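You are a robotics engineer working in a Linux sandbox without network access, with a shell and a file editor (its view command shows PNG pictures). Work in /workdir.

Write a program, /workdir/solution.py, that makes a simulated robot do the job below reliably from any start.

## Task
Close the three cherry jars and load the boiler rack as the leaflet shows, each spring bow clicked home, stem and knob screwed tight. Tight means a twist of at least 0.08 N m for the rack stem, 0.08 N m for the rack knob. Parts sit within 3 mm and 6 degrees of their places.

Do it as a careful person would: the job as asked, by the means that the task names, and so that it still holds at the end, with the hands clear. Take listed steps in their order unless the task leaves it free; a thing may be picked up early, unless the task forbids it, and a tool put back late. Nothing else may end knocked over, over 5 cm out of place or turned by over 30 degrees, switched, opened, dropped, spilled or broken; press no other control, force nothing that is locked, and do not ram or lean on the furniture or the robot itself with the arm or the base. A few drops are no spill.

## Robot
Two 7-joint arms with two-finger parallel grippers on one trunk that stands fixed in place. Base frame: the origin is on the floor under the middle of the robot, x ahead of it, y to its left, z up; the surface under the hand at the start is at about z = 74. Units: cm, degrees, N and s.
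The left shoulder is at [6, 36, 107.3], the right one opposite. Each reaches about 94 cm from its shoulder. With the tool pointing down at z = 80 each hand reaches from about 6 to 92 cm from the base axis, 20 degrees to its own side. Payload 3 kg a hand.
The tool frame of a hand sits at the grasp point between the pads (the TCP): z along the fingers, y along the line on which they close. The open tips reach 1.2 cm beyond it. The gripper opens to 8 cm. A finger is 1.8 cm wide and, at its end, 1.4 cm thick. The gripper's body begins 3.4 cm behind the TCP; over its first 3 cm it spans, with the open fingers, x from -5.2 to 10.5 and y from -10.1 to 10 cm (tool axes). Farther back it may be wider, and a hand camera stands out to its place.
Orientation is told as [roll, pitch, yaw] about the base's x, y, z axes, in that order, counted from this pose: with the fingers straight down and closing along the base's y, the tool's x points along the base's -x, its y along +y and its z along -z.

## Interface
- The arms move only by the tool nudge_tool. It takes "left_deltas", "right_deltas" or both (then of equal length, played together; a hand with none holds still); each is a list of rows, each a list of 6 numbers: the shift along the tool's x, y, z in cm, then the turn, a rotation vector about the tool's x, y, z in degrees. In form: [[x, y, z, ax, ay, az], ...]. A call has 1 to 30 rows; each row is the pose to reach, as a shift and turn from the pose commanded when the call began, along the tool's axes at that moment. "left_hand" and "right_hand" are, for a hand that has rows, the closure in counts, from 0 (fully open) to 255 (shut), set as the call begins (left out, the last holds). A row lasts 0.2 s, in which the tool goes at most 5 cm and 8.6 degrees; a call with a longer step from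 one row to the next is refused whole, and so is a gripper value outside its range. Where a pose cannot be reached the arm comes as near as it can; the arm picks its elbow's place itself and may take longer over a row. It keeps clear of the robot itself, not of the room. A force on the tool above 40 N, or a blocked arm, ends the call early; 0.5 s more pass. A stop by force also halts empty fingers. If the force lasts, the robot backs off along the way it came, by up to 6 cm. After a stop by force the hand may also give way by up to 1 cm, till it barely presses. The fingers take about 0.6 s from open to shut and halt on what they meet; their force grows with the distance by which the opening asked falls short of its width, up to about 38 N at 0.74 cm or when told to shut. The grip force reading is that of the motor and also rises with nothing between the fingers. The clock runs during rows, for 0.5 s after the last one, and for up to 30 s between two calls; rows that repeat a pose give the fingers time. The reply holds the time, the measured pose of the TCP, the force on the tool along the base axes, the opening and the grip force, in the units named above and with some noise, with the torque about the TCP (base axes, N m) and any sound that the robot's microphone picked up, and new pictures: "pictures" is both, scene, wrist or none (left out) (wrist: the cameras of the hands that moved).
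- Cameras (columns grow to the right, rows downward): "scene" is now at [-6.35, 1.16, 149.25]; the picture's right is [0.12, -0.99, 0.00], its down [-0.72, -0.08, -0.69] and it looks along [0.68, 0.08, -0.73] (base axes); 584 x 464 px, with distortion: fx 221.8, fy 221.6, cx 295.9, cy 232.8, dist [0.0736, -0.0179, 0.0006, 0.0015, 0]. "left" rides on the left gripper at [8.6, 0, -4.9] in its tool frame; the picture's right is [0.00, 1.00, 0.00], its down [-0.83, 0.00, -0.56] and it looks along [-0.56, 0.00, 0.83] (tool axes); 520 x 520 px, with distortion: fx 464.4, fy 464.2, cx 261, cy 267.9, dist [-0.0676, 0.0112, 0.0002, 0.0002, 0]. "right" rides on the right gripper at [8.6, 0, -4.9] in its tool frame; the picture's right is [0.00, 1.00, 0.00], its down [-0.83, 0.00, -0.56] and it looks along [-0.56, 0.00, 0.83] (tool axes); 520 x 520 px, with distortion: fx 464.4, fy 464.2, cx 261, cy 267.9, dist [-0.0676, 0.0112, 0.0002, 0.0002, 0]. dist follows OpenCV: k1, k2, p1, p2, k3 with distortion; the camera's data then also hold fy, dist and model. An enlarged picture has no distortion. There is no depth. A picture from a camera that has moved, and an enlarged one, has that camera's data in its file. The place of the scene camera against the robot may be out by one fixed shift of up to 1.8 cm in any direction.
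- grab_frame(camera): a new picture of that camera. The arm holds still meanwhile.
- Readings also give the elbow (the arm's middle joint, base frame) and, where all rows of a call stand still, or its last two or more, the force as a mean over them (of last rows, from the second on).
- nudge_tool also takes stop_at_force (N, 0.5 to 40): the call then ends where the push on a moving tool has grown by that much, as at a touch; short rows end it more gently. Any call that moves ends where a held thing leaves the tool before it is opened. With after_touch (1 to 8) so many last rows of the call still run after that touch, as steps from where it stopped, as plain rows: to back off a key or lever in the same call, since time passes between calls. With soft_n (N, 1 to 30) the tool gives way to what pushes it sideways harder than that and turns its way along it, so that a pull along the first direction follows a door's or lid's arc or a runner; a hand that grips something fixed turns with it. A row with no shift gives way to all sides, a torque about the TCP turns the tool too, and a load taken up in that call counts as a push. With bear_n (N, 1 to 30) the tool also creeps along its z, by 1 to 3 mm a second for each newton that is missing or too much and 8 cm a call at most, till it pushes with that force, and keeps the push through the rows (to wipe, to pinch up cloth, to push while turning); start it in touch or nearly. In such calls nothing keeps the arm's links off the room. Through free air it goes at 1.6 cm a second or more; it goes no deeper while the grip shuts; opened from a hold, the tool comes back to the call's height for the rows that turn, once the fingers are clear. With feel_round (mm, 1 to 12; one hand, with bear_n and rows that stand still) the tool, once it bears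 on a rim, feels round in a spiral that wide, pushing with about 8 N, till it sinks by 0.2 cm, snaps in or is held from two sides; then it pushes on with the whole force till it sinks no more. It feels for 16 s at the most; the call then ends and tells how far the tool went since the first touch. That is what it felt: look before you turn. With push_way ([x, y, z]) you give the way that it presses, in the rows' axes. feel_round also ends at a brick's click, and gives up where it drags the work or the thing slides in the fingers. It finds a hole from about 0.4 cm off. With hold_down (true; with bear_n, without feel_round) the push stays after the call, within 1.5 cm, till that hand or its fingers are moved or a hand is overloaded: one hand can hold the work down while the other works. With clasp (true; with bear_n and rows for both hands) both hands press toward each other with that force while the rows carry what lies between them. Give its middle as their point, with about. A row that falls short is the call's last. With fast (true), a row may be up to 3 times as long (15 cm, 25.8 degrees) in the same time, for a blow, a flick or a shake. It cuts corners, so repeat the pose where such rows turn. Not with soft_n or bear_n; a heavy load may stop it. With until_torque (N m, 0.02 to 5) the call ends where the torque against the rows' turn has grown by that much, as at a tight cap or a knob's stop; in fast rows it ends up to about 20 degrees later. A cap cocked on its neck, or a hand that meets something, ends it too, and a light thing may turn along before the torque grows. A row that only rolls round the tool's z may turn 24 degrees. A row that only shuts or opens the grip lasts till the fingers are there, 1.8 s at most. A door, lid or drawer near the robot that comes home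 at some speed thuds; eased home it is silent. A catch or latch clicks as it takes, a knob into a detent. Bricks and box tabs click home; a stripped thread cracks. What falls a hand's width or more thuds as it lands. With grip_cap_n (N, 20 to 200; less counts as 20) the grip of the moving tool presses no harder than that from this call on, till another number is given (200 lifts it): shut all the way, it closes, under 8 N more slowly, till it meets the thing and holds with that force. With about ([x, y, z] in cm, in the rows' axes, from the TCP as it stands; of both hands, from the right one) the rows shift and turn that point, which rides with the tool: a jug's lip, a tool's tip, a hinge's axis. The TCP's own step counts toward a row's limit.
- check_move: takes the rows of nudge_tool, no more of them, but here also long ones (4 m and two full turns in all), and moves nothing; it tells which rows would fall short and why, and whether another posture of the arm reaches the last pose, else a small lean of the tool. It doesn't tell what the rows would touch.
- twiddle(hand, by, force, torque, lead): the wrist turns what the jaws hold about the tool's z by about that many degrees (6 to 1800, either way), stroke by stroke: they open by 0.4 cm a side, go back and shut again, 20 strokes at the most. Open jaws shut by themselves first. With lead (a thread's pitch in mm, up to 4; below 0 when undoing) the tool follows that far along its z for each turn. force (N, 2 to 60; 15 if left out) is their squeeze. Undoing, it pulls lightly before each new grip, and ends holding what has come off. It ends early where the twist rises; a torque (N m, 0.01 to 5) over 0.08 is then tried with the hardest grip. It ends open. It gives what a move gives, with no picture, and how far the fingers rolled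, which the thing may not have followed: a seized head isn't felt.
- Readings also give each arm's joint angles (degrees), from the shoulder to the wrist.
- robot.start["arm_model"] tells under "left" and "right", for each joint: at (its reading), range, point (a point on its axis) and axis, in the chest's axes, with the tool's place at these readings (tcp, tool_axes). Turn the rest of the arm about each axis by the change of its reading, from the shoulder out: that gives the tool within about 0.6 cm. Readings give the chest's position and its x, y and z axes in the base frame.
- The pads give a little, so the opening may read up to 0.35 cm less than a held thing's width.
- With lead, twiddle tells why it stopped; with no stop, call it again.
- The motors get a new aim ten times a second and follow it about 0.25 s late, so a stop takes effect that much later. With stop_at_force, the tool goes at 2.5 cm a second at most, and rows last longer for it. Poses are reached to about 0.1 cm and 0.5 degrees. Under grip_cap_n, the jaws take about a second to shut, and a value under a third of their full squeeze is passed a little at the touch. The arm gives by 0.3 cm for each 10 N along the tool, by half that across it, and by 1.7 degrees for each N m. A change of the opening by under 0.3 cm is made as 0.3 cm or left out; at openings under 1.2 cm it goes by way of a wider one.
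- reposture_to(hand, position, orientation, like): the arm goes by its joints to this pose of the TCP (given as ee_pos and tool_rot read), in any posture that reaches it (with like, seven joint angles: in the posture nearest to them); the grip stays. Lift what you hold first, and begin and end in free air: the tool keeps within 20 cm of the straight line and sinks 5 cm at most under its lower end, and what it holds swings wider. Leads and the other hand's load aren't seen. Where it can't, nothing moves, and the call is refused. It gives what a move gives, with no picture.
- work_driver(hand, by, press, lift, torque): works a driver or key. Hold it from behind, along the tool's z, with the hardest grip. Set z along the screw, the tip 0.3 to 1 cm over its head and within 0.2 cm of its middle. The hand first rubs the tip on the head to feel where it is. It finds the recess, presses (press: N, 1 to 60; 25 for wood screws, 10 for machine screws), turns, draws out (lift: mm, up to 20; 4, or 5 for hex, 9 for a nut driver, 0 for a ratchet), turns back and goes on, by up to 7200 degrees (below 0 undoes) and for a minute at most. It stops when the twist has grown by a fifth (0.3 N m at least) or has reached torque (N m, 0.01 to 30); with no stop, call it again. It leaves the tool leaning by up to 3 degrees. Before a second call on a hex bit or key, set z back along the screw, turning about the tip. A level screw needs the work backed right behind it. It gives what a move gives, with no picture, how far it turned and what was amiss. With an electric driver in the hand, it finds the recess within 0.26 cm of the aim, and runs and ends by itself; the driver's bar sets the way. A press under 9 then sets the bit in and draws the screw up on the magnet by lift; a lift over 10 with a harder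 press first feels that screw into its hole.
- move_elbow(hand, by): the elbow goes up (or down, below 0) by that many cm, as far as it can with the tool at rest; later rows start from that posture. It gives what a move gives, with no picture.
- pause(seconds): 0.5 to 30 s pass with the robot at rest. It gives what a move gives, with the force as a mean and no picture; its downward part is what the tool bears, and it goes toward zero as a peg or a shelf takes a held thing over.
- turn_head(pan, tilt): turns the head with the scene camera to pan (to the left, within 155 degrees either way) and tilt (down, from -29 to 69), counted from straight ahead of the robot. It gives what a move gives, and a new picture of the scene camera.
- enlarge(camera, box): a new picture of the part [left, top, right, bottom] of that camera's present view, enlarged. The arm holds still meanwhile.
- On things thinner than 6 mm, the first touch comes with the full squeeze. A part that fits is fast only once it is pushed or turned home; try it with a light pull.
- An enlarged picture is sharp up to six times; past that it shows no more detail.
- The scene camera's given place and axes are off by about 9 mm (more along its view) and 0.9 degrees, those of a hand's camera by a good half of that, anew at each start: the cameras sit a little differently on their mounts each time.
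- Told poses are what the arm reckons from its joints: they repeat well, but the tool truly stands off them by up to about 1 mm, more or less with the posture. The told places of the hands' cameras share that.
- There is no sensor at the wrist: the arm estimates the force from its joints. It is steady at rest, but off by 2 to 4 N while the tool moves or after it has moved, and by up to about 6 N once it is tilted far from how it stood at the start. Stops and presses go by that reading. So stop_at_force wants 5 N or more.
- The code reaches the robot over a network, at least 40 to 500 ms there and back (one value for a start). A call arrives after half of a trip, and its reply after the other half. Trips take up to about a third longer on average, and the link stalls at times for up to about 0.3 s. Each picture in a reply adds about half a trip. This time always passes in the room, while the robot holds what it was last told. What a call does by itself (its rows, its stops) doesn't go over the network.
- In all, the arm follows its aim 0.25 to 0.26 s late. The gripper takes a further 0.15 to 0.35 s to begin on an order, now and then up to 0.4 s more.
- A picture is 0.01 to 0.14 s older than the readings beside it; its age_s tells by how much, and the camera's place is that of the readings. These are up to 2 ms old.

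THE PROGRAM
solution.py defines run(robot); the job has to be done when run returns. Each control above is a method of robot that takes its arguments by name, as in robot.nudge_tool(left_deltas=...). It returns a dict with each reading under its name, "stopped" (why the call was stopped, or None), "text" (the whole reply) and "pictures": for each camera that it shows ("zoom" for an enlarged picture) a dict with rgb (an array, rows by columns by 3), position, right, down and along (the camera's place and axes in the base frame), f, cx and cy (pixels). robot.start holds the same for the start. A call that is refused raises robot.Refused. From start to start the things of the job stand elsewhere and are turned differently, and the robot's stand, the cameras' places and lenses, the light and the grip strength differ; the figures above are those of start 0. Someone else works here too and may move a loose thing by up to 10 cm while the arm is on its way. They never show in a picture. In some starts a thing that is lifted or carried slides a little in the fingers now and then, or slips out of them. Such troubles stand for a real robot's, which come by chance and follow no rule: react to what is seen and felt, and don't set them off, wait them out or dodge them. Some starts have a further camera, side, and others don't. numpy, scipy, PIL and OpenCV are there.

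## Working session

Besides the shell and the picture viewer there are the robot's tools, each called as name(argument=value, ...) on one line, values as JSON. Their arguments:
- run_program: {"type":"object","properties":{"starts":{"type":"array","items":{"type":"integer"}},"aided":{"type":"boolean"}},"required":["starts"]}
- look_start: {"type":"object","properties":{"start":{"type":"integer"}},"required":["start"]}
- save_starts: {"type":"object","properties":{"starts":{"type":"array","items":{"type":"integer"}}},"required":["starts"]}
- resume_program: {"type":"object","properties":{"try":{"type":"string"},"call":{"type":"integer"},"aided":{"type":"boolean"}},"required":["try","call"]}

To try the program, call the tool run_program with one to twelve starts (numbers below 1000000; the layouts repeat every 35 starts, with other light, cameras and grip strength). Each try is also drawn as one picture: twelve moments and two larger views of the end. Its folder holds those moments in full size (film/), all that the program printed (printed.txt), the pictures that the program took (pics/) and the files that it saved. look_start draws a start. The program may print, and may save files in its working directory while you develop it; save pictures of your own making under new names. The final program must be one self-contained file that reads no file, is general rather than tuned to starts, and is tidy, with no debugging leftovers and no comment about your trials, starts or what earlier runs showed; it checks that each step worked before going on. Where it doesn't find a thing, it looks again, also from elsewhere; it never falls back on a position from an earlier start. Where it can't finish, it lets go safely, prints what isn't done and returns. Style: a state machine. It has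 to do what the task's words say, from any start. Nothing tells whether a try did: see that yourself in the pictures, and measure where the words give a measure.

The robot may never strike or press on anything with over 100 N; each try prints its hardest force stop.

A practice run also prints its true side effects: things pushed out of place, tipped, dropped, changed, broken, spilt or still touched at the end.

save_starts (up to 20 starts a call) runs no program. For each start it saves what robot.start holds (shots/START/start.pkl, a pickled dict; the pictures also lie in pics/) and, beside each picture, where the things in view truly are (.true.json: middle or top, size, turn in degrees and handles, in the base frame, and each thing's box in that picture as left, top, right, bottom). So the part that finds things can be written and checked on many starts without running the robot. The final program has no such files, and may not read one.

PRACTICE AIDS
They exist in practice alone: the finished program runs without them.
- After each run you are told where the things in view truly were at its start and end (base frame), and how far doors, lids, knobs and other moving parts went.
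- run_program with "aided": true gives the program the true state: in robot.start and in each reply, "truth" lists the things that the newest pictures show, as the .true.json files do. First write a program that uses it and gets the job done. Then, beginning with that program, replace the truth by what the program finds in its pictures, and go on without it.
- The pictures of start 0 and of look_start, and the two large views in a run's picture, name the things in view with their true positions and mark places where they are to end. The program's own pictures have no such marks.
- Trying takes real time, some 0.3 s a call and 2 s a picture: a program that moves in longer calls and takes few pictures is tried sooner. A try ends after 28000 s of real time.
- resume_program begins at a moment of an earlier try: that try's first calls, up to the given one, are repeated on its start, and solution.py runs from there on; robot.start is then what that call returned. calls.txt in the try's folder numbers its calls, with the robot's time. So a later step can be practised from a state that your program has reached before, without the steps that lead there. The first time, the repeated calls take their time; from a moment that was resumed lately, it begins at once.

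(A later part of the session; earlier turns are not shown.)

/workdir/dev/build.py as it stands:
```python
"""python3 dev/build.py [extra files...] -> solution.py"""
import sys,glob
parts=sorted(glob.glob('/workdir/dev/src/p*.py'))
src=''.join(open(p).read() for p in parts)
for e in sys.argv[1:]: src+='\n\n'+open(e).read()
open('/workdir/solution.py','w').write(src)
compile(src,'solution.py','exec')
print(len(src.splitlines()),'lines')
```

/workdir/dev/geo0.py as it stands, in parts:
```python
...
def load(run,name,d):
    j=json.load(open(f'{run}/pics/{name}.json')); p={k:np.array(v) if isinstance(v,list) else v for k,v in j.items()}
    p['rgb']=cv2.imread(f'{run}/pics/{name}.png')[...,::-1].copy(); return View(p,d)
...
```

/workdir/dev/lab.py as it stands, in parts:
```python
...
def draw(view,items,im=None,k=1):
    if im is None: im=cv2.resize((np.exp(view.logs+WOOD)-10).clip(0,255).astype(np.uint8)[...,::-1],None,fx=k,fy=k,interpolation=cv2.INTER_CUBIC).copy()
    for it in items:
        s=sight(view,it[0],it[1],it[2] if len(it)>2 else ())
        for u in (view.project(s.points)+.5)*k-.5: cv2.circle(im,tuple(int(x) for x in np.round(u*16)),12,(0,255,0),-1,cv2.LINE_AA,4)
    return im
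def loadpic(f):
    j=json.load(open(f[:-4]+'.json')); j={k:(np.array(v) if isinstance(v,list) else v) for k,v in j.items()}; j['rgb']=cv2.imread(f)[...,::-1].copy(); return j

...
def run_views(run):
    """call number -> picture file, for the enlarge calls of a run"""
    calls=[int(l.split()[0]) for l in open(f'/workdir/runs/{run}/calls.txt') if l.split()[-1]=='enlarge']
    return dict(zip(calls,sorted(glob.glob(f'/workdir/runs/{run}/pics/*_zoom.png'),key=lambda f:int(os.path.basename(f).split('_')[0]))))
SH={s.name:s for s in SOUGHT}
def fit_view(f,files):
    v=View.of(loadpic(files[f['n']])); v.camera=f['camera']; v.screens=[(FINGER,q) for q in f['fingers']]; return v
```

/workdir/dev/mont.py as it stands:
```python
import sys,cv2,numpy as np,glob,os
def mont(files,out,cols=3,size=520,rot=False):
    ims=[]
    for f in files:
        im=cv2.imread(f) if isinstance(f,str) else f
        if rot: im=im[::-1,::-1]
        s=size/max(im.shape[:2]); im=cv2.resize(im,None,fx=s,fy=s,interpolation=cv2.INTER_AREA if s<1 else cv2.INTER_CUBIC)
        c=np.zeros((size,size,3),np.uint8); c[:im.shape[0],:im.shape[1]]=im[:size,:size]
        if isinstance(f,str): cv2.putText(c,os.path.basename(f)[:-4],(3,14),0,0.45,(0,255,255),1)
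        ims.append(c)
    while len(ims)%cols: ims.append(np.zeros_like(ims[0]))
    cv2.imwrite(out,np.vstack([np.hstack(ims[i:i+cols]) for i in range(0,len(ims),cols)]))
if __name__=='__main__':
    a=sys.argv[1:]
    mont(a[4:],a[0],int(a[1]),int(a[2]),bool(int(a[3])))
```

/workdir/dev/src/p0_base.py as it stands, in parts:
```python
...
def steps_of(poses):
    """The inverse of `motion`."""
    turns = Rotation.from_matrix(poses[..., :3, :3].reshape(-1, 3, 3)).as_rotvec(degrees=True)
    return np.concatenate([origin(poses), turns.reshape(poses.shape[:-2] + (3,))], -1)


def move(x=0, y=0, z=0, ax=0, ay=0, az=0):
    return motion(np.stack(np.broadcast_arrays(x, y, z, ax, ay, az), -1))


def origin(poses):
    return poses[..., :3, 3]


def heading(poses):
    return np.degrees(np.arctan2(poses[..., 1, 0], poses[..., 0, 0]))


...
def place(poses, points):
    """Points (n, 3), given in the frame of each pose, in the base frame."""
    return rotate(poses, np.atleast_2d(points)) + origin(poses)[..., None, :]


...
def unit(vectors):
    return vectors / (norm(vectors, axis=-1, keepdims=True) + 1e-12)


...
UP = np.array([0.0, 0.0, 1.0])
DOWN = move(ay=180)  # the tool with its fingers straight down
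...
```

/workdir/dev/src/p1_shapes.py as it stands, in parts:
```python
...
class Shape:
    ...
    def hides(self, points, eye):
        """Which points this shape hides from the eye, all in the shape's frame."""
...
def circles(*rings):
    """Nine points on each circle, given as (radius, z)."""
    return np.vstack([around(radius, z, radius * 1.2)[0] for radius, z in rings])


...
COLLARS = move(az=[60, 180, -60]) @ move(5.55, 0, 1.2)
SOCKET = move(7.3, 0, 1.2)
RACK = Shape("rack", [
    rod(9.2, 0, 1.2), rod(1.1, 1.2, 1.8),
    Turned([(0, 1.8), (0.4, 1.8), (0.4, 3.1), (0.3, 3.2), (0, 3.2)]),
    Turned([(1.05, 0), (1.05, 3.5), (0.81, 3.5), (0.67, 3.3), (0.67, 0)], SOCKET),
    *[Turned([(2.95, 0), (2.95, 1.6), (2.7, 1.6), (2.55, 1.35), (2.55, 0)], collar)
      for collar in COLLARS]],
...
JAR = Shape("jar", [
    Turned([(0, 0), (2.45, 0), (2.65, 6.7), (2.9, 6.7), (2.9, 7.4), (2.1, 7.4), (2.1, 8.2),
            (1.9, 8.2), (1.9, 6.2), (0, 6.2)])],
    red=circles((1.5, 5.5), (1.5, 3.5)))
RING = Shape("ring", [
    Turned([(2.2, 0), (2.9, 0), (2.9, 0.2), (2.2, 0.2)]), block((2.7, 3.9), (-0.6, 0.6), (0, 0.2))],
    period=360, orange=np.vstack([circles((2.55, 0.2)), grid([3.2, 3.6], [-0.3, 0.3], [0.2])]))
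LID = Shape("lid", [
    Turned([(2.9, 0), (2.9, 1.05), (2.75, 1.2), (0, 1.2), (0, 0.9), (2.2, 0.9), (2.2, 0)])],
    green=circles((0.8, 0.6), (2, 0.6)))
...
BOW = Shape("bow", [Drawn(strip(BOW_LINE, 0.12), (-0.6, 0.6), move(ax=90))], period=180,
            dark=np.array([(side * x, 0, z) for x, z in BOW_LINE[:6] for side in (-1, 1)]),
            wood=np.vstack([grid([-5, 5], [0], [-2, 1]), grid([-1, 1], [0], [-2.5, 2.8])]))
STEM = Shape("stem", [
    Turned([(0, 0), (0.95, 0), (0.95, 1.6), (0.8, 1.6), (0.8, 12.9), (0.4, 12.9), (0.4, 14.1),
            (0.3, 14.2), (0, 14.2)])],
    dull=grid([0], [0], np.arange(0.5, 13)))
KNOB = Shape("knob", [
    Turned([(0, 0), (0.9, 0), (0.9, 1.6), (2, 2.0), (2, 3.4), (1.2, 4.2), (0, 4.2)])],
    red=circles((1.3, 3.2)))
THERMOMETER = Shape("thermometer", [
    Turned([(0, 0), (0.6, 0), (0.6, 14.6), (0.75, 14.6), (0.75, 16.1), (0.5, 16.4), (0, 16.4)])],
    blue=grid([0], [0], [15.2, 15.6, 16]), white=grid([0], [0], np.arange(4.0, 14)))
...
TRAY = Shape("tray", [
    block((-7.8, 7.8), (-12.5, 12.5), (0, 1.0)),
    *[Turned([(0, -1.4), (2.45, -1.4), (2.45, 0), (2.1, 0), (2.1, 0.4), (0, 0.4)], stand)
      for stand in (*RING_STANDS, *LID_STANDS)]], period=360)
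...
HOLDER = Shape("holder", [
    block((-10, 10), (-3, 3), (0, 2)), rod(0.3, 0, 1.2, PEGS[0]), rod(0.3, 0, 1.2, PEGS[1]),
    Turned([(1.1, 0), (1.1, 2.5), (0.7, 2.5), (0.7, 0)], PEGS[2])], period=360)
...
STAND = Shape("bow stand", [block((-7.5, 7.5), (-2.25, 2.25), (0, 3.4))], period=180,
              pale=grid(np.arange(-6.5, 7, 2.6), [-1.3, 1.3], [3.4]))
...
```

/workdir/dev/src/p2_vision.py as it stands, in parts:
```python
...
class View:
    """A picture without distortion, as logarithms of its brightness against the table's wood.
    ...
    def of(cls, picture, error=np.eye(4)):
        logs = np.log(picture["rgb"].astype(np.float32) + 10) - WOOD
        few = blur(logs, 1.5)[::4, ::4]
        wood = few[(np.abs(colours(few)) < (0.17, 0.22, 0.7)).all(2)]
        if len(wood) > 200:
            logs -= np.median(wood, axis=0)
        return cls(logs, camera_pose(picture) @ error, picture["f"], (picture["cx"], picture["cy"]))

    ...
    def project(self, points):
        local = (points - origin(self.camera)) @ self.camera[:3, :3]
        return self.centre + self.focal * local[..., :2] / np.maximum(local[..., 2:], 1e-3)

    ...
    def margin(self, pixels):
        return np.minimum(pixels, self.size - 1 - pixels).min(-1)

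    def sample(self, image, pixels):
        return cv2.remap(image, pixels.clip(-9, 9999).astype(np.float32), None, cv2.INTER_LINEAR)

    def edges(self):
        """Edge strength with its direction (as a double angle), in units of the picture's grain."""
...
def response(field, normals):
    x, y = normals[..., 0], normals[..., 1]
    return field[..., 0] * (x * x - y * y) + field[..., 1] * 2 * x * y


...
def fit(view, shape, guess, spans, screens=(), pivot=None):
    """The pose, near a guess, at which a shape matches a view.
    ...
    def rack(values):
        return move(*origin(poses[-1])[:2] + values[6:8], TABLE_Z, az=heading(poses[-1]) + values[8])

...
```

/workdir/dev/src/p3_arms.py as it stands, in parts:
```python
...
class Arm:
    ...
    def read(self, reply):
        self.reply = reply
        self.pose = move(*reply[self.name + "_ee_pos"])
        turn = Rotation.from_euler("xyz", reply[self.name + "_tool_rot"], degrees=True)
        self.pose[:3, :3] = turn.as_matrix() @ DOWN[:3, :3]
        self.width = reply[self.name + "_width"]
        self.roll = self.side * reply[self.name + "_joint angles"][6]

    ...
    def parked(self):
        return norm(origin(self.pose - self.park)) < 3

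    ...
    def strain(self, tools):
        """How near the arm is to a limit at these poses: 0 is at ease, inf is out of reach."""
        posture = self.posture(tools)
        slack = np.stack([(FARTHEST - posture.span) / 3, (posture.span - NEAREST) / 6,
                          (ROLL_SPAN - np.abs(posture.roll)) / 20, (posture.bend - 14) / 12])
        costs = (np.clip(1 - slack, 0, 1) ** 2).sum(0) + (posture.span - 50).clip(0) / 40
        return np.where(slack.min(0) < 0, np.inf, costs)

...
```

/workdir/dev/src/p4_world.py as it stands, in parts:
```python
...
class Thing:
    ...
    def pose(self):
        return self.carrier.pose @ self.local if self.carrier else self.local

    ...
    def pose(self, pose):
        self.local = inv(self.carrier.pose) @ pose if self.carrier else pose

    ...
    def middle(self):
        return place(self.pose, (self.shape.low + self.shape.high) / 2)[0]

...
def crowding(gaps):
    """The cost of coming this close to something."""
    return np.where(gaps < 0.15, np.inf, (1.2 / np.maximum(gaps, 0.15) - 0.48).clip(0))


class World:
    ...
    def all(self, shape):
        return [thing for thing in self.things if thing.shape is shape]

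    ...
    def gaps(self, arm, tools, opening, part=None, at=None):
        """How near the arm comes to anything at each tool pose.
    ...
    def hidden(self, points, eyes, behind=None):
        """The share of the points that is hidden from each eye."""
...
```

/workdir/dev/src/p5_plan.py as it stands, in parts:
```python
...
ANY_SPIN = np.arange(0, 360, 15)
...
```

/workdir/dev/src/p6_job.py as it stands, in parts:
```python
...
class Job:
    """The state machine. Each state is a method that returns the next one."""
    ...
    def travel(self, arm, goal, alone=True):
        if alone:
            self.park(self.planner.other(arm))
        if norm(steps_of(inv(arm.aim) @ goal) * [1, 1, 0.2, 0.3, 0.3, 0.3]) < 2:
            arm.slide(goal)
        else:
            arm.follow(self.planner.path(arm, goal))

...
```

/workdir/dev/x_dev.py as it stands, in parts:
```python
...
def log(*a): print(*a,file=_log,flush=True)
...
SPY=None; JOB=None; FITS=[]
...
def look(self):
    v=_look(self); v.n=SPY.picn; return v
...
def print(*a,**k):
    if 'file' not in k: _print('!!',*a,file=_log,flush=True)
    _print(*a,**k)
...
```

View /tmp/a.png

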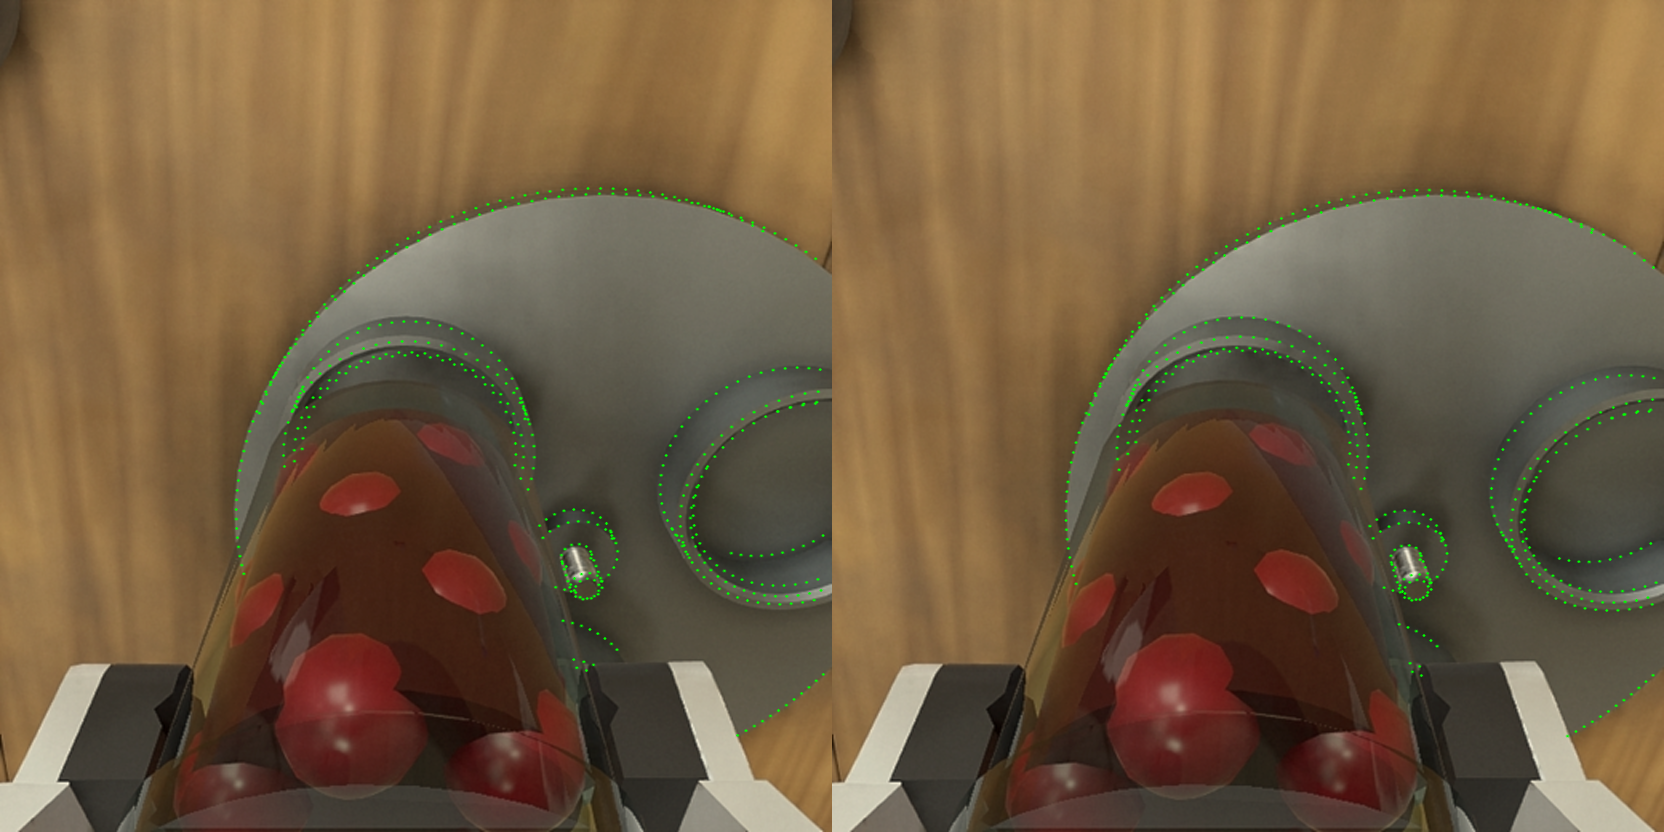

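```bash
cd /workdir; cat > /tmp/o2.py <<'E'
exec(open('/workdir/dev/lab.py').read())
F=pickle.load(open('runs/023_start0/fits.pkl','rb')); files=run_views('023_start0')
for f in F:
    if 'calib' in f: print(steps_of(f['error']))
    if f.get('shape')=='rack':
        t=[t for t in f['truth'] if 'rack'==t['name'][-4:]]
        print(f['n'],origin(f['pose']),'%.2f'%heading(f['pose']),'%.2f'%f['support'],t and (t[0]['centre'],t[0]['yaw']+30), 'cam',origin(f['camera']),'%.0f'%heading(f['camera']))
E
python3 /tmp/o2.py
```

```text
11 [57.55  3.49 73.91] -150.11 0.61 ([57.9, 3.7, 76.3], 209.0) cam [ 42.26   8.78 116.  ] 75
[ 0.41 -0.01  0.1  -0.53 -0.08  0.49]
[ 0.14 -0.    0.81 -0.32  0.04 -0.06]
72 [57.93  3.69 74.  ] -150.35 0.49 ([57.9, 3.7, 76.3], 209.0) cam [45.54  2.75 91.04] 118
75 [57.93  3.69 74.  ] -151.01 0.55 ([57.9, 3.7, 76.3], 209.0) cam [45.55  2.63 88.82] 119
78 [57.95  3.69 74.  ] -150.91 0.54 ([57.9, 3.7, 76.3], 209.0) cam [46.23  3.19 88.76] 119
85 [57.89  3.65 74.  ] -152.72 0.59 ([57.9, 3.7, 76.3], 209.0) cam [52.72 14.09 91.81] 6
88 [57.91  3.67 74.  ] -152.61 0.61 ([57.9, 3.7, 76.3], 209.0) cam [52.94 14.64 88.57] 4
91 [57.9   3.66 74.  ] -152.63 0.56 ([57.9, 3.7, 76.3], 209.0) cam [52.95 15.14 88.03] 5
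94 [57.89  3.65 74.  ] -152.51 0.63 ([57.9, 3.7, 76.3], 209.0) cam [52.91 15.12 88.53] 5
101 [57.93  3.64 74.  ] -152.57 0.55 ([57.9, 3.7, 76.3], 209.0) cam [52.83 15.34 94.3 ] 4
116 [57.9   3.79 74.  ] -151.74 0.56 ([57.9, 3.7, 76.3], 209.0) cam [61.34 -9.24 90.56] -152
119 [57.91  3.77 74.  ] -151.53 0.58 ([57.9, 3.7, 76.3], 209.0) cam [61.62 -8.9  88.48] -152
122 [57.91  3.77 74.  ] -151.55 0.52 ([57.9, 3.7, 76.3], 209.0) cam [61.15 -8.21 89.09] -151
129 [57.94  3.7  74.  ] -150.37 0.60 ([57.9, 3.7, 76.3], 209.0) cam [54.19  4.49 92.45] 28
132 [57.92  3.65 74.  ] -150.79 0.54 ([57.9, 3.7, 76.3], 209.0) cam [53.84  5.27 89.1 ] 29
140 [57.91  3.74 74.  ] -151.15 0.55 ([57.9, 3.7, 76.3], 209.0) cam [66.05 -4.43 92.2 ] -106
143 [57.91  3.75 74.  ] -151.46 0.58 ([57.9, 3.7, 76.3], 209.0) cam [65.65 -4.21 89.1 ] -106
149 [57.9   3.76 74.  ] -151.57 0.57 ([57.9, 3.7, 76.3], 209.0) cam [65.58 -4.25 92.1 ] -106
152 [57.86  3.77 74.  ] -151.66 0.60 ([57.9, 3.7, 76.3], 209.0) cam [65.89 -4.26 89.16] -106
158 [57.92  3.75 74.  ] -150.88 0.54 ([57.9, 3.7, 76.3], 209.0) cam [65.89 -4.42 92.2 ] -107
161 [57.89  3.74 74.  ] -150.99 0.55 ([57.9, 3.7, 76.3], 209.0) cam [65.55 -4.35 89.08] -106
167 [57.88  3.77 74.  ] -151.59 0.57 ([57.9, 3.7, 76.3], 209.0) cam [65.51 -4.43 92.11] -106
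170 [57.91  3.72 74.  ] -150.30 0.56 ([57.9, 3.7, 76.3], 209.0) cam [65.37 -4.49 89.05] -107
173 [57.89  3.75 74.  ] -150.09 0.55 ([57.9, 3.7, 76.3], 209.0) cam [65.71 -4.38 89.05] -105
179 [57.92  3.76 74.  ] -151.36 0.55 ([57.9, 3.7, 76.3], 209.0) cam [65.81 -4.34 92.07] -105
182 [57.9   3.73 74.  ] -151.63 0.59 ([57.9, 3.7, 76.3], 209.0) cam [65.36 -4.45 88.93] -106
188 [57.91  3.75 74.  ] -151.79 0.58 ([57.9, 3.7, 76.3], 209.0) cam [65.72 -4.5  92.04] -106
191 [57.89  3.73 74.  ] -151.64 0.59 ([57.9, 3.7, 76.3], 209.0) cam [65.44 -4.52 89.04] -107
197 [57.89  3.75 74.  ] -151.69 0.58 ([57.9, 3.7, 76.3], 209.0) cam [65.64 -4.56 92.08] -106
200 [57.89  3.76 74.  ] -151.71 0.62 ([57.9, 3.7, 76.3], 209.0) cam [65.81 -4.51 89.19] -107
```

```bash
cd /workdir; cat > /tmp/o1.py <<'E'
exec(open('/workdir/dev/lab.py').read())
F=pickle.load(open('runs/023_start0/fits.pkl','rb')); files=run_views('023_start0')
ims=[]
for f in F:
    if f.get('shape')=='rack' and f['n'] in (85,):
        v=fit_view(f,files); sc=[(SH[a],b) for a,b in f['screens']]
        P=move(57.9,3.7,74,az=-151)
        k=4
        raw=draw(v,[],k=k); raw=((raw/255.)**1.0*1.7*255).clip(0,255).astype(np.uint8)
        im=draw(v,[(RACK,P,sc)],im=raw.copy(),k=k)
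        a=im[220*k:390*k,330*k:520*k]; b=im[110*k:280*k,150*k:340*k]
        ims=[a,b]
cv2.imwrite('/tmp/a.png',np.hstack(ims))
E
python3 /tmp/o1.py
```

```text
(no output)
```

View /tmp/a.png

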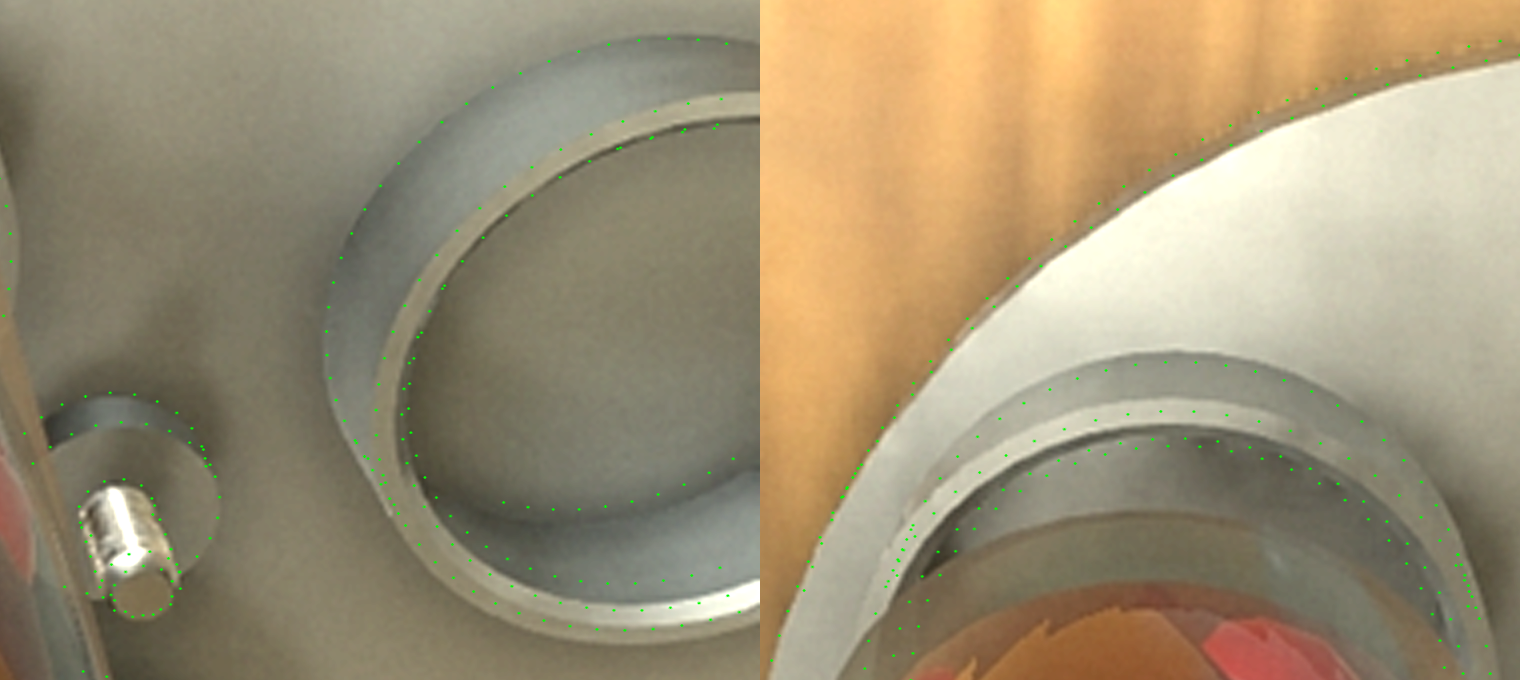

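```bash
cd /workdir; cat > dev/prof.py <<'E'
# profile-space maps: mean edge response of circles (r,z) about frames, over many views
def profile(items,rs,zs,n=90,sig=None):
    """items: (view, frame pose, screens)"""
    tot=np.zeros((len(zs),len(rs))); cnt=np.zeros_like(tot)
    a=np.linspace(0,2*np.pi,n,endpoint=False); out=np.c_[np.cos(a),np.sin(a),0*a]; tan=np.c_[-np.sin(a),np.cos(a),0*a]
    for v,P,sc in items:
        field=v.edges(); field=field/np.sqrt(norm(field,axis=2,keepdims=True)+1e-9); field=field/(2+norm(field,axis=2,keepdims=True))
        ok=np.ones(n,bool); mid=place(P,out*np.median(rs)+UP*np.max(zs)); eye=origin(v.camera)
        for o,at in (*sc,*v.screens): ok&=~o.hides(place(inv(at),mid),place(inv(at),eye)[0])
        if ok.sum()<5: continue
        for i,z in enumerate(zs):
            p=rs[:,None,None]*out[ok]+z*UP; p=p@P[:3,:3].T+origin(P); u=v.project(p); w=unit(v.project(p+.01*(tan[ok]@P[:3,:3].T))-u)
            ins=v.margin(u)>3; r=response(v.sample(field,u),w[...,::-1]*[-1,1])
            tot[i]+=(r*ins).sum(1); cnt[i]+=ins.sum(1)
    return tot/np.maximum(cnt,1)
def show(M,rs,zs,k=4,marks=(),pk=12,title=''):
    from scipy.ndimage import maximum_filter
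    im=cv2.applyColorMap(((M-M.min())/np.ptp(M)*255).astype(np.uint8),cv2.COLORMAP_INFERNO); im=cv2.resize(im,None,fx=k,fy=k,interpolation=cv2.INTER_CUBIC)[::-1].copy()
    for r,z in marks: cv2.drawMarker(im,(int(((r-rs[0])/(rs[1]-rs[0])+.5)*k),im.shape[0]-int(((z-zs[0])/(zs[1]-zs[0])+.5)*k)),(0,255,0),0,8)
    I=np.argwhere(M==maximum_filter(M,7)); I=sorted(I,key=lambda i:-M[tuple(i)])[:pk]
    print(title,' '.join('(%.2f,%.2f|%.2f)'%(rs[j],zs[i],M[i,j]) for i,j in I))
    return im
def side(ims,f='/tmp/a.png'):
    h=max(i.shape[0] for i in ims); cv2.imwrite(f,np.hstack([np.pad(i,((h-i.shape[0],0),(0,6),(0,0))) for i in ims]))
E
cat > /tmp/o3.py <<'E'
exec(open('/workdir/dev/lab.py').read()); exec(open('/workdir/dev/prof.py').read())
F=pickle.load(open('runs/023_start0/fits.pkl','rb')); files=run_views('023_start0')
P=move(57.91,3.71,74,az=-151.2); V=[]
for f in F:
    if 'calib' in f:
        for n,p in f['calib']:
            v=View.of(loadpic(files[n]),f['error']); V.append((v,p,f['error']))
items=[]
for v,p,e in V:
    f=fit(v,RACK,P,[.3,.3,.3,1,1,1]); items.append((v,f.pose,[])); print(steps_of(inv(P)@f.pose),'%.2f'%f.support)
ims=[]
rs=np.arange(2.2,3.4,.02); zs=np.arange(-.4,2.1,.02)
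for c in COLLARS:
    ims.append(show(profile([(v,p@c,s) for v,p,s in items],rs,zs),rs,zs,marks=RACK.solids[4].outline,pk=6,title='collar'))
rs=np.arange(.3,1.5,.02); zs=np.arange(-.4,4,.02)
ims.append(show(profile([(v,p@SOCKET,s) for v,p,s in items],rs,zs),rs,zs,marks=RACK.solids[3].outline,pk=6,title='socket'))
rs=np.arange(.1,1.5,.02); zs=np.arange(.8,3.6,.02)
ims.append(show(profile(items,rs,zs),rs,zs,pk=6,title='boss'))
rs=np.arange(8.6,9.6,.02); zs=np.arange(-.4,1.8,.02)
ims.append(show(profile(items,rs,zs,200),rs,zs,marks=RACK.solids[0].outline,pk=4,title='disc'))
side(ims)
E
python3 /tmp/o3.py
```

```text
[-0.05  0.03 -0.01 -0.21 -0.43 -0.19] 0.67
[-0.04  0.04  0.   -0.29 -0.21 -0.87] 0.52
[ 0.02  0.01 -0.02 -0.08 -0.13 -0.25] 0.63
[-0.05 -0.    0.01  0.58 -0.48 -0.2 ] 0.46
[-0.05  0.02  0.05 -0.14  0.13  0.03] 0.54
[-0.05  0.01  0.05 -0.23  0.04  1.21] 0.58
[-0.08  0.03 -0.06 -0.37 -0.28 -0.14] 0.67
[-0.08  0.02 -0.   -0.63 -0.41  0.2 ] 0.54
[-0.04  0.02 -0.02 -0.29 -0.12 -0.13] 0.68
[-0.08 -0.01 -0.01  0.24  0.52  0.63] 0.46
[-0.06  0.05 -0.02 -0.41 -0.07 -0.12] 0.60
[-0.03  0.07  0.03 -0.13  0.06 -0.88] 0.57
collar (2.72,1.46|0.56) (2.82,1.74|0.50) (2.96,1.52|0.44) (3.02,1.70|0.40) (2.58,0.52|0.38) (2.70,0.02|0.38)
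collar (2.76,1.42|0.52) (2.94,1.58|0.50) (2.82,1.74|0.48) (2.74,0.00|0.38) (2.58,0.64|0.34) (3.00,0.04|0.34)
collar (2.70,1.54|0.55) (2.76,1.42|0.55) (2.92,1.58|0.53) (2.78,1.72|0.51) (2.58,0.56|0.40) (2.90,-0.18|0.37)
socket (0.66,3.38|0.75) (1.02,3.56|0.43) (1.02,0.00|0.18) (1.04,2.56|0.18) (1.06,2.30|0.17) (1.08,2.12|0.17)
boss (0.28,3.32|0.50) (1.08,1.88|0.34) (0.42,2.00|0.31) (1.12,1.28|0.25) (0.42,1.02|0.19) (0.28,1.42|0.19)
disc (9.18,1.24|0.59) (8.92,-0.12|0.09) (8.88,-0.32|0.09) (8.60,0.78|0.08)
```

View /tmp/a.png

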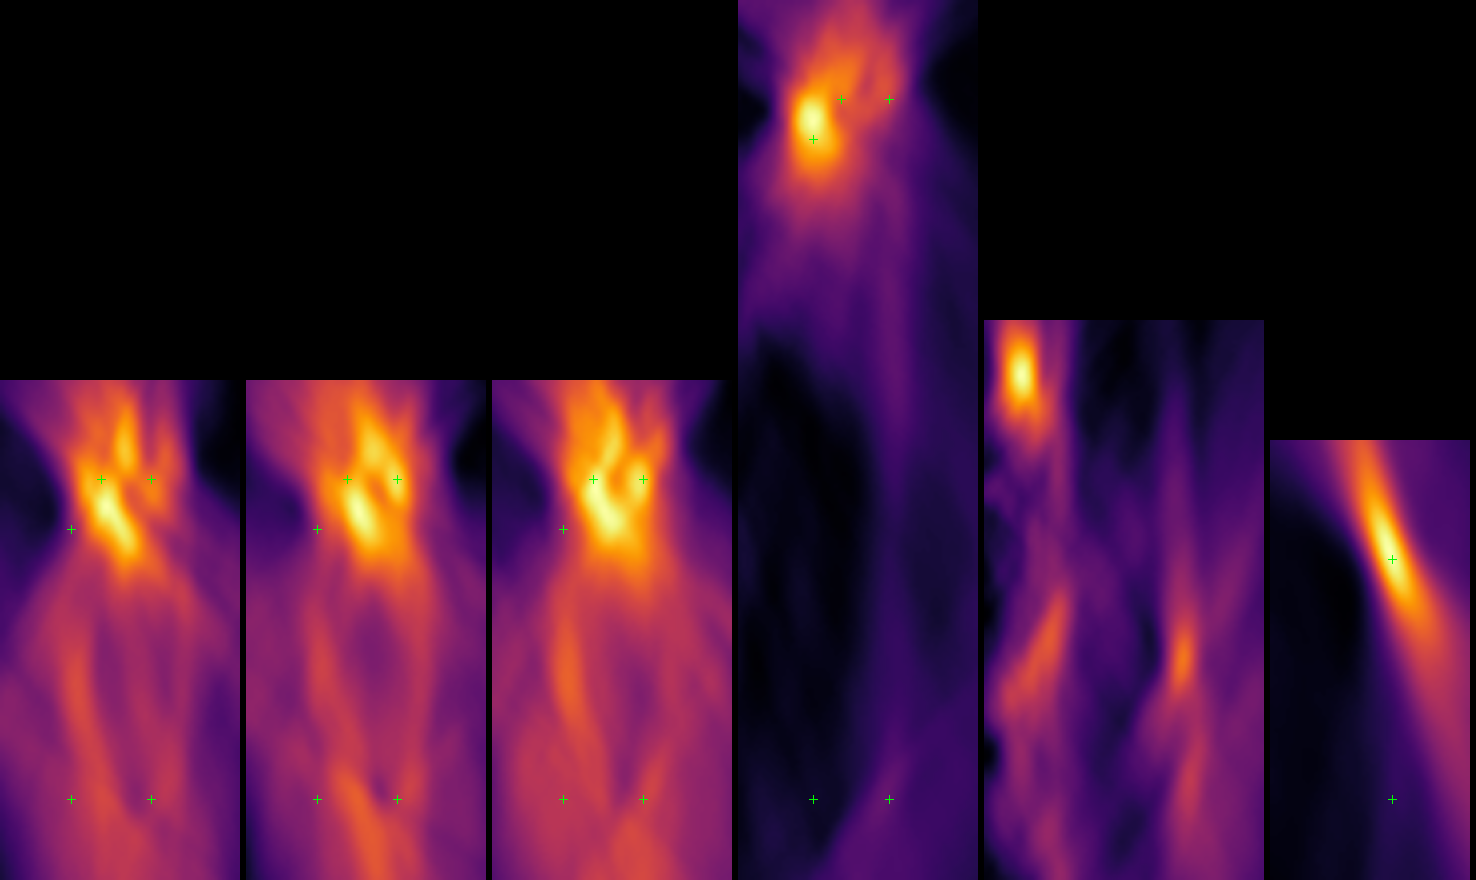

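```bash
cd /workdir
cat > dev/x_measure.py <<'E'
# measuring run: calibrate, then zoomed views of every part
def shoot(job,name,pose,r,z0,z1,tilts,dist=20,n=1):
    W=job.world; target=place(pose,[0,0,(z0+z1)/2])[0]
    for tilt in tilts:
        opts=[]
        for arm in job.arms:
            tools=move(az=ANY_SPIN)@DOWN@move(ay=tilt)
            for d in (dist,dist+4,dist+8,dist+14):
                T=move(*(target-place(tools@arm.mount,[0,0,d])[:,0]).T)@tools
                c=arm.strain(T)+(d-dist)/4+arm.parked()*.5
                ok=np.isfinite(c)
                if ok.any():
                    c[ok]+=crowding(W.gaps(arm,T[ok],8)-1.5)+20*W.hidden(target+[[0,0,r*.5+1]],origin(T[ok]@arm.mount),min(W.things,key=lambda t:norm(t.middle()-target)))
                opts+=[(ci,arm,t) for ci,t in zip(c,T)]
        c,arm,tool=min(opts,key=lambda e:e[0])
        if not np.isfinite(c): log('no view',name,tilt); continue
        job.travel(arm,tool); v=arm.look()
        u=v.project(place(pose,circles((r+.4,z0-.2),(r+.4,z1+.2)))); m=(u.min(0)+u.max(0))/2; h=max(np.ptp(u,axis=0).max()/2,44)
        box=np.r_[m-h,m+h].clip(0,520).astype(int).tolist()
        p=job.robot.enlarge(camera=arm.name,box=box)['pictures']['zoom']
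        SHOTS.append(dict(name=name,tilt=tilt,pose=pose,pic={k:p[k] for k in('rgb','position','right','down','along','f','cx','cy')},error=arm.camera_error,arm=arm.name,truth=SPY.truth))
SHOTS=[]
def locate(job):
    W=job.world; T=(34,0,-25,-45)
    near=lambda s:min(W.all(s),key=lambda t:t.pose[0,3]).pose
    R=job.rack.pose
    for c in COLLARS: shoot(job,'collar',R@c,3.1,0,1.7,(34,0,-30))
    shoot(job,'socket',R@SOCKET,1.2,0,3.6,T); shoot(job,'boss',R,1.3,1.2,3.4,T); shoot(job,'rack',R,9.3,0,2,(34,0,-30),24)
    shoot(job,'jar',near(JAR),3,0,8.2,T); shoot(job,'lid',near(LID),3,-1.5,1.2,T); shoot(job,'ring',near(RING),3.9,-1.5,.4,T)
    shoot(job,'knob',near(KNOB),2.1,0,4.2,T); shoot(job,'stemtop',near(STEM),1,11.5,14.3,(34,0,-45)); shoot(job,'stemfoot',near(STEM),1.2,0,3,(0,-25,-45))
    shoot(job,'thermotop',near(THERMOMETER),1,13.5,16.5,(34,0,-45)); shoot(job,'thermofoot',near(THERMOMETER),1.3,0,4,(0,-25,-45))
    shoot(job,'bow',near(BOW)@move(ax=-90)@move(0,-1,0) if 0 else move(*W.all(BOW)[0].middle()[:2],74),3.9,0,1.2,(34,0,-25))
    shoot(job,'stand',near(STAND),8.5,0,3.5,(34,0,-30),24); shoot(job,'tray',near(TRAY),14,0,2,(34,0,-30),32); shoot(job,'holder',near(HOLDER),11,0,4,(34,0,-30),30)
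    pickle.dump((SHOTS,[(t.shape.name,t.pose) for t in W.things]),open('shots.pkl','wb'))
    return None
Job.locate=locate
E
python3 dev/build.py dev/x_dev.py dev/x_measure.py
```

```text
1661 lines
```

run_program(starts=[0], aided=true)

```text
start 0: the program ran to its end; ended at 476 s after 231 calls; force stops 0; side effects: none; picture: runs/024_start0/film.png
truly, at the start (base frame, cm): boiler rack middle [57.9, 3.7, 76.3], turned 179.0 degrees; cherry jar middle [42.1, 38.7, 78.1], turned -177.0 degrees; rubber ring middle [47.9, -14.9, 76.5], turned 175.0 degrees; glass lid middle [56.8, -15.7, 77.0], turned -95.0 degrees; cherry jar middle [41.5, 15.7, 78.1], turned -62.0 degrees; rubber ring middle [47.2, -23.4, 76.5], turned 175.0 degrees; glass lid middle [56.1, -24.1, 77.0], turned -95.0 degrees; cherry jar middle [53.3, 35.5, 78.1], turned -82.0 degrees; rubber ring middle [46.5, -31.9, 76.5], turned 175.0 degrees; glass lid middle [55.4, -32.6, 77.0], turned -95.0 degrees; boiler thermometer middle [72.4, 37.5, 84.2], turned -119.0 degrees; spring bow middle [71.2, -37.6, 74.6], turned 117.0 degrees; spring bow middle [74.9, -2.1, 74.6], turned -107.0 degrees; spring bow middle [77.6, -26.1, 74.6], turned 42.0 degrees; rack stem middle [65.6, 25.3, 83.1], turned -119.0 degrees; rack knob middle [69.0, 31.4, 78.1], turned -119.0 degrees
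truly, at the end (base frame, cm): boiler rack middle [58.7, 12.7, 76.3], turned 178.0 degrees; cherry jar middle [42.1, 38.7, 78.1], turned -177.0 degrees; rubber ring middle [47.9, -14.9, 76.5], turned 175.0 degrees; cherry jar middle [41.5, 15.7, 78.1], turned -62.0 degrees; rubber ring middle [47.2, -23.4, 76.5], turned 175.0 degrees; glass lid middle [56.1, -24.1, 77.0], turned -95.0 degrees; cherry jar middle [53.3, 35.5, 78.1], turned -82.0 degrees; rubber ring middle [46.5, -31.9, 76.5], turned 175.0 degrees; glass lid middle [55.4, -32.6, 77.0], turned -95.0 degrees; boiler thermometer middle [72.4, 37.5, 84.2], turned -119.0 degrees; spring bow middle [71.2, -37.6, 74.6], turned 117.0 degrees; spring bow middle [74.9, -2.1, 74.6], turned -107.0 degrees; spring bow middle [77.6, -26.1, 74.6], turned 42.0 degrees; rack stem middle [65.6, 25.3, 83.1], turned -119.0 degrees; rack knob middle [69.0, 31.4, 78.1], turned -119.0 degrees
locate: the left arm fell short
recover: the left arm fell short
recover: the left arm fell short
recover: the left arm fell short
recover: the left arm fell short
recover: the left arm fell short
recover: the left arm fell short
recover: the left arm fell short
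recover: the left arm fell short
Not in place: 3 x jar, 3 x ring, 3 x lid, 3 x bow, 1 x stem, 1 x knob, 1 x thermometer.
```

```bash
cd /workdir; tail -32 runs/024_start0/log.txt | cut -c1-260 | head -12; grep -n calib runs/024_start0/log.txt | cut -c1-150; ls runs/024_start0/pics | wc -l
```

```text
   [64] jar ok sup=0.68 sh=1.00 moved=[-0.08  0.82 -0.  ] err=[-0.02 -0.03 -0.  ] tilt=0.0/0
[64] t=176.7 choose
   PLAN jar at [53.24 35.37 74.  ] left cost=0.4 tilt=0 roll=-119 
   [212] nudge_tool left p=[54.38, 40.49, 112.57] F=[0.7, -1.0, 1.1] w=7.99 q=[81.8, -80.9, -59.1, 142.2, -90.2, 86.4, -209.0]  {'left hand out of reach, approached as far as the arm can': 'row 16 (row 16: joint 7 at its end (1 is at the shoulder); short by 0.
!! locate: the left arm fell short
[212] t=445.0 recover
   [214] nudge_tool left p=[54.43, 40.41, 113.14] F=[-0.6, -1.1, -0.3] w=7.99 q=[80.4, -77.3, -58.7, 141.5, -87.8, 83.9, -208.5]  {'left hand out of reach, approached as far as the arm can': 'row 2 (row 2: joint 7 at its end (1 is at the shoulder); short by 1.
!! recover: the left arm fell short
[214] t=448.0 recover
   [216] nudge_tool left p=[54.49, 40.44, 113.84] F=[-1.2, 2.1, 1.3] w=7.99 q=[82.2, -79.5, -57.8, 140.8, -88.5, 86.9, -208.9]  {'left hand out of reach, approached as far as the arm can': 'row 2 (row 2: joint 7 at its end (1 is at the shoulder); short by 1.1 
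!! recover: the left arm fell short
[216] t=450.2 recover
6:[11] t=30.8 calibrate
10:[18] t=48.7 calibrate
11:   calib [ 0.44  0.02  0.12 -0.4  -0.16 -0.02] misfit 0.098 err=[-0.   -0.03  0.05] dyaw=0.1 tilt=0.0/0
13:[31] t=85.8 calibrate
14:   calib [ 0.1  -0.04  0.79 -0.34  0.12 -0.84] misfit 0.069 err=[ 0.04 -0.01  0.05] dyaw=0.6 tilt=0.0/0
232
```

View /workdir/runs/024_start0/film.png

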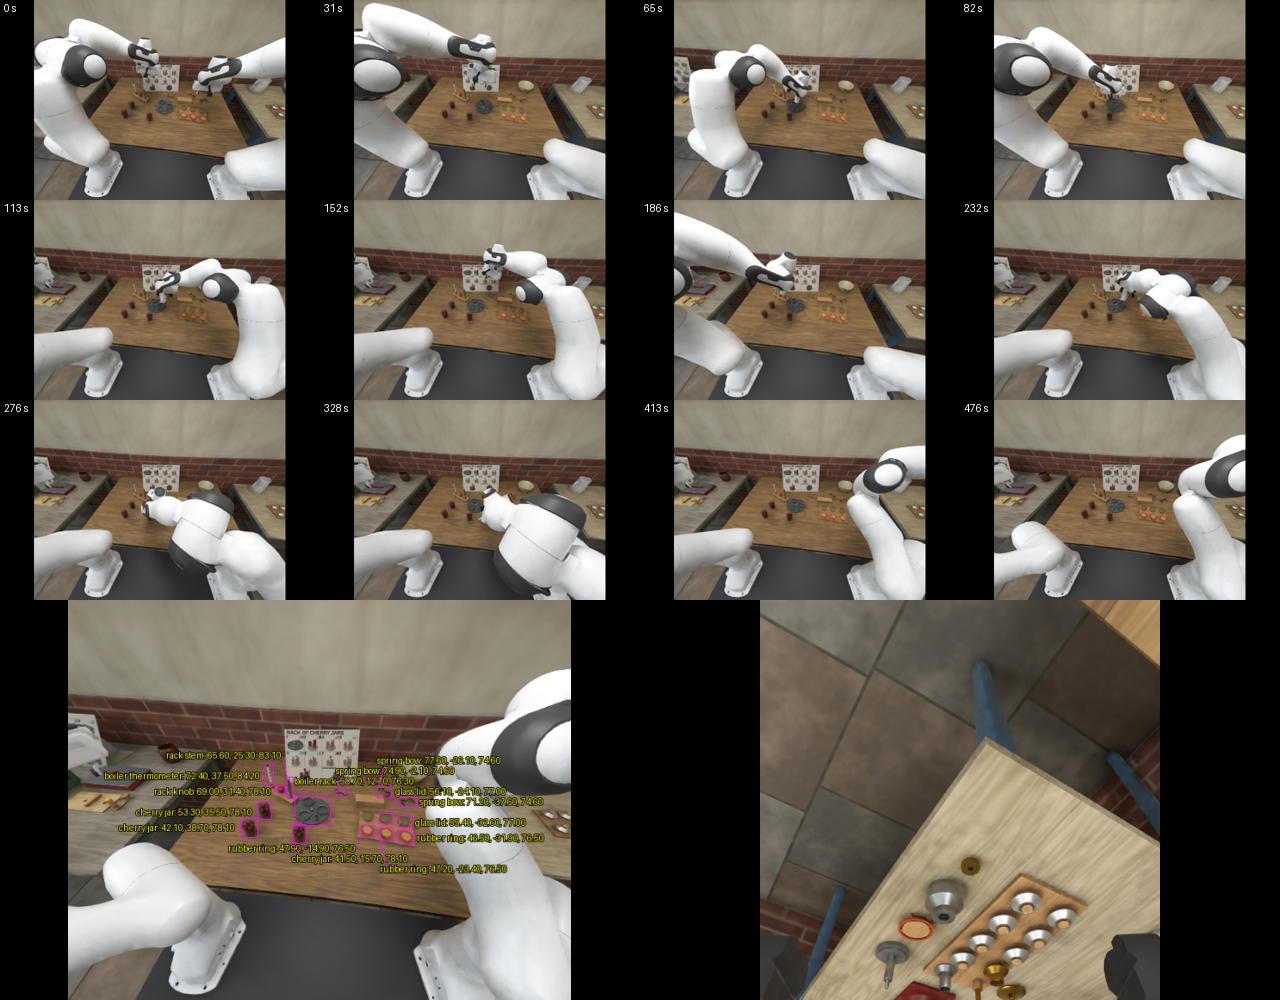

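```bash
cd /workdir
cat > /tmp/o4.py <<'E'
exec(open('/workdir/dev/lab.py').read())
files=run_views('024_start0'); ns=[n for n in files if n>64 and n-1 in files]
print(len(ns),ns)
ims=[]
for n in ns:
    im=cv2.imread(files[n]); cv2.putText(im,str(n),(5,40),0,1.4,(0,255,255),3); ims.append(im)
mont(ims,'/tmp/a.png',10,170)
E
python3 /tmp/o4.py
```

```text
41 [68, 72, 77, 81, 85, 88, 92, 96, 99, 102, 106, 109, 112, 116, 120, 123, 126, 130, 134, 137, 140, 144, 147, 150, 153, 156, 159, 162, 165, 168, 171, 174, 179, 182, 185, 188, 192, 196, 199, 202, 207]
```

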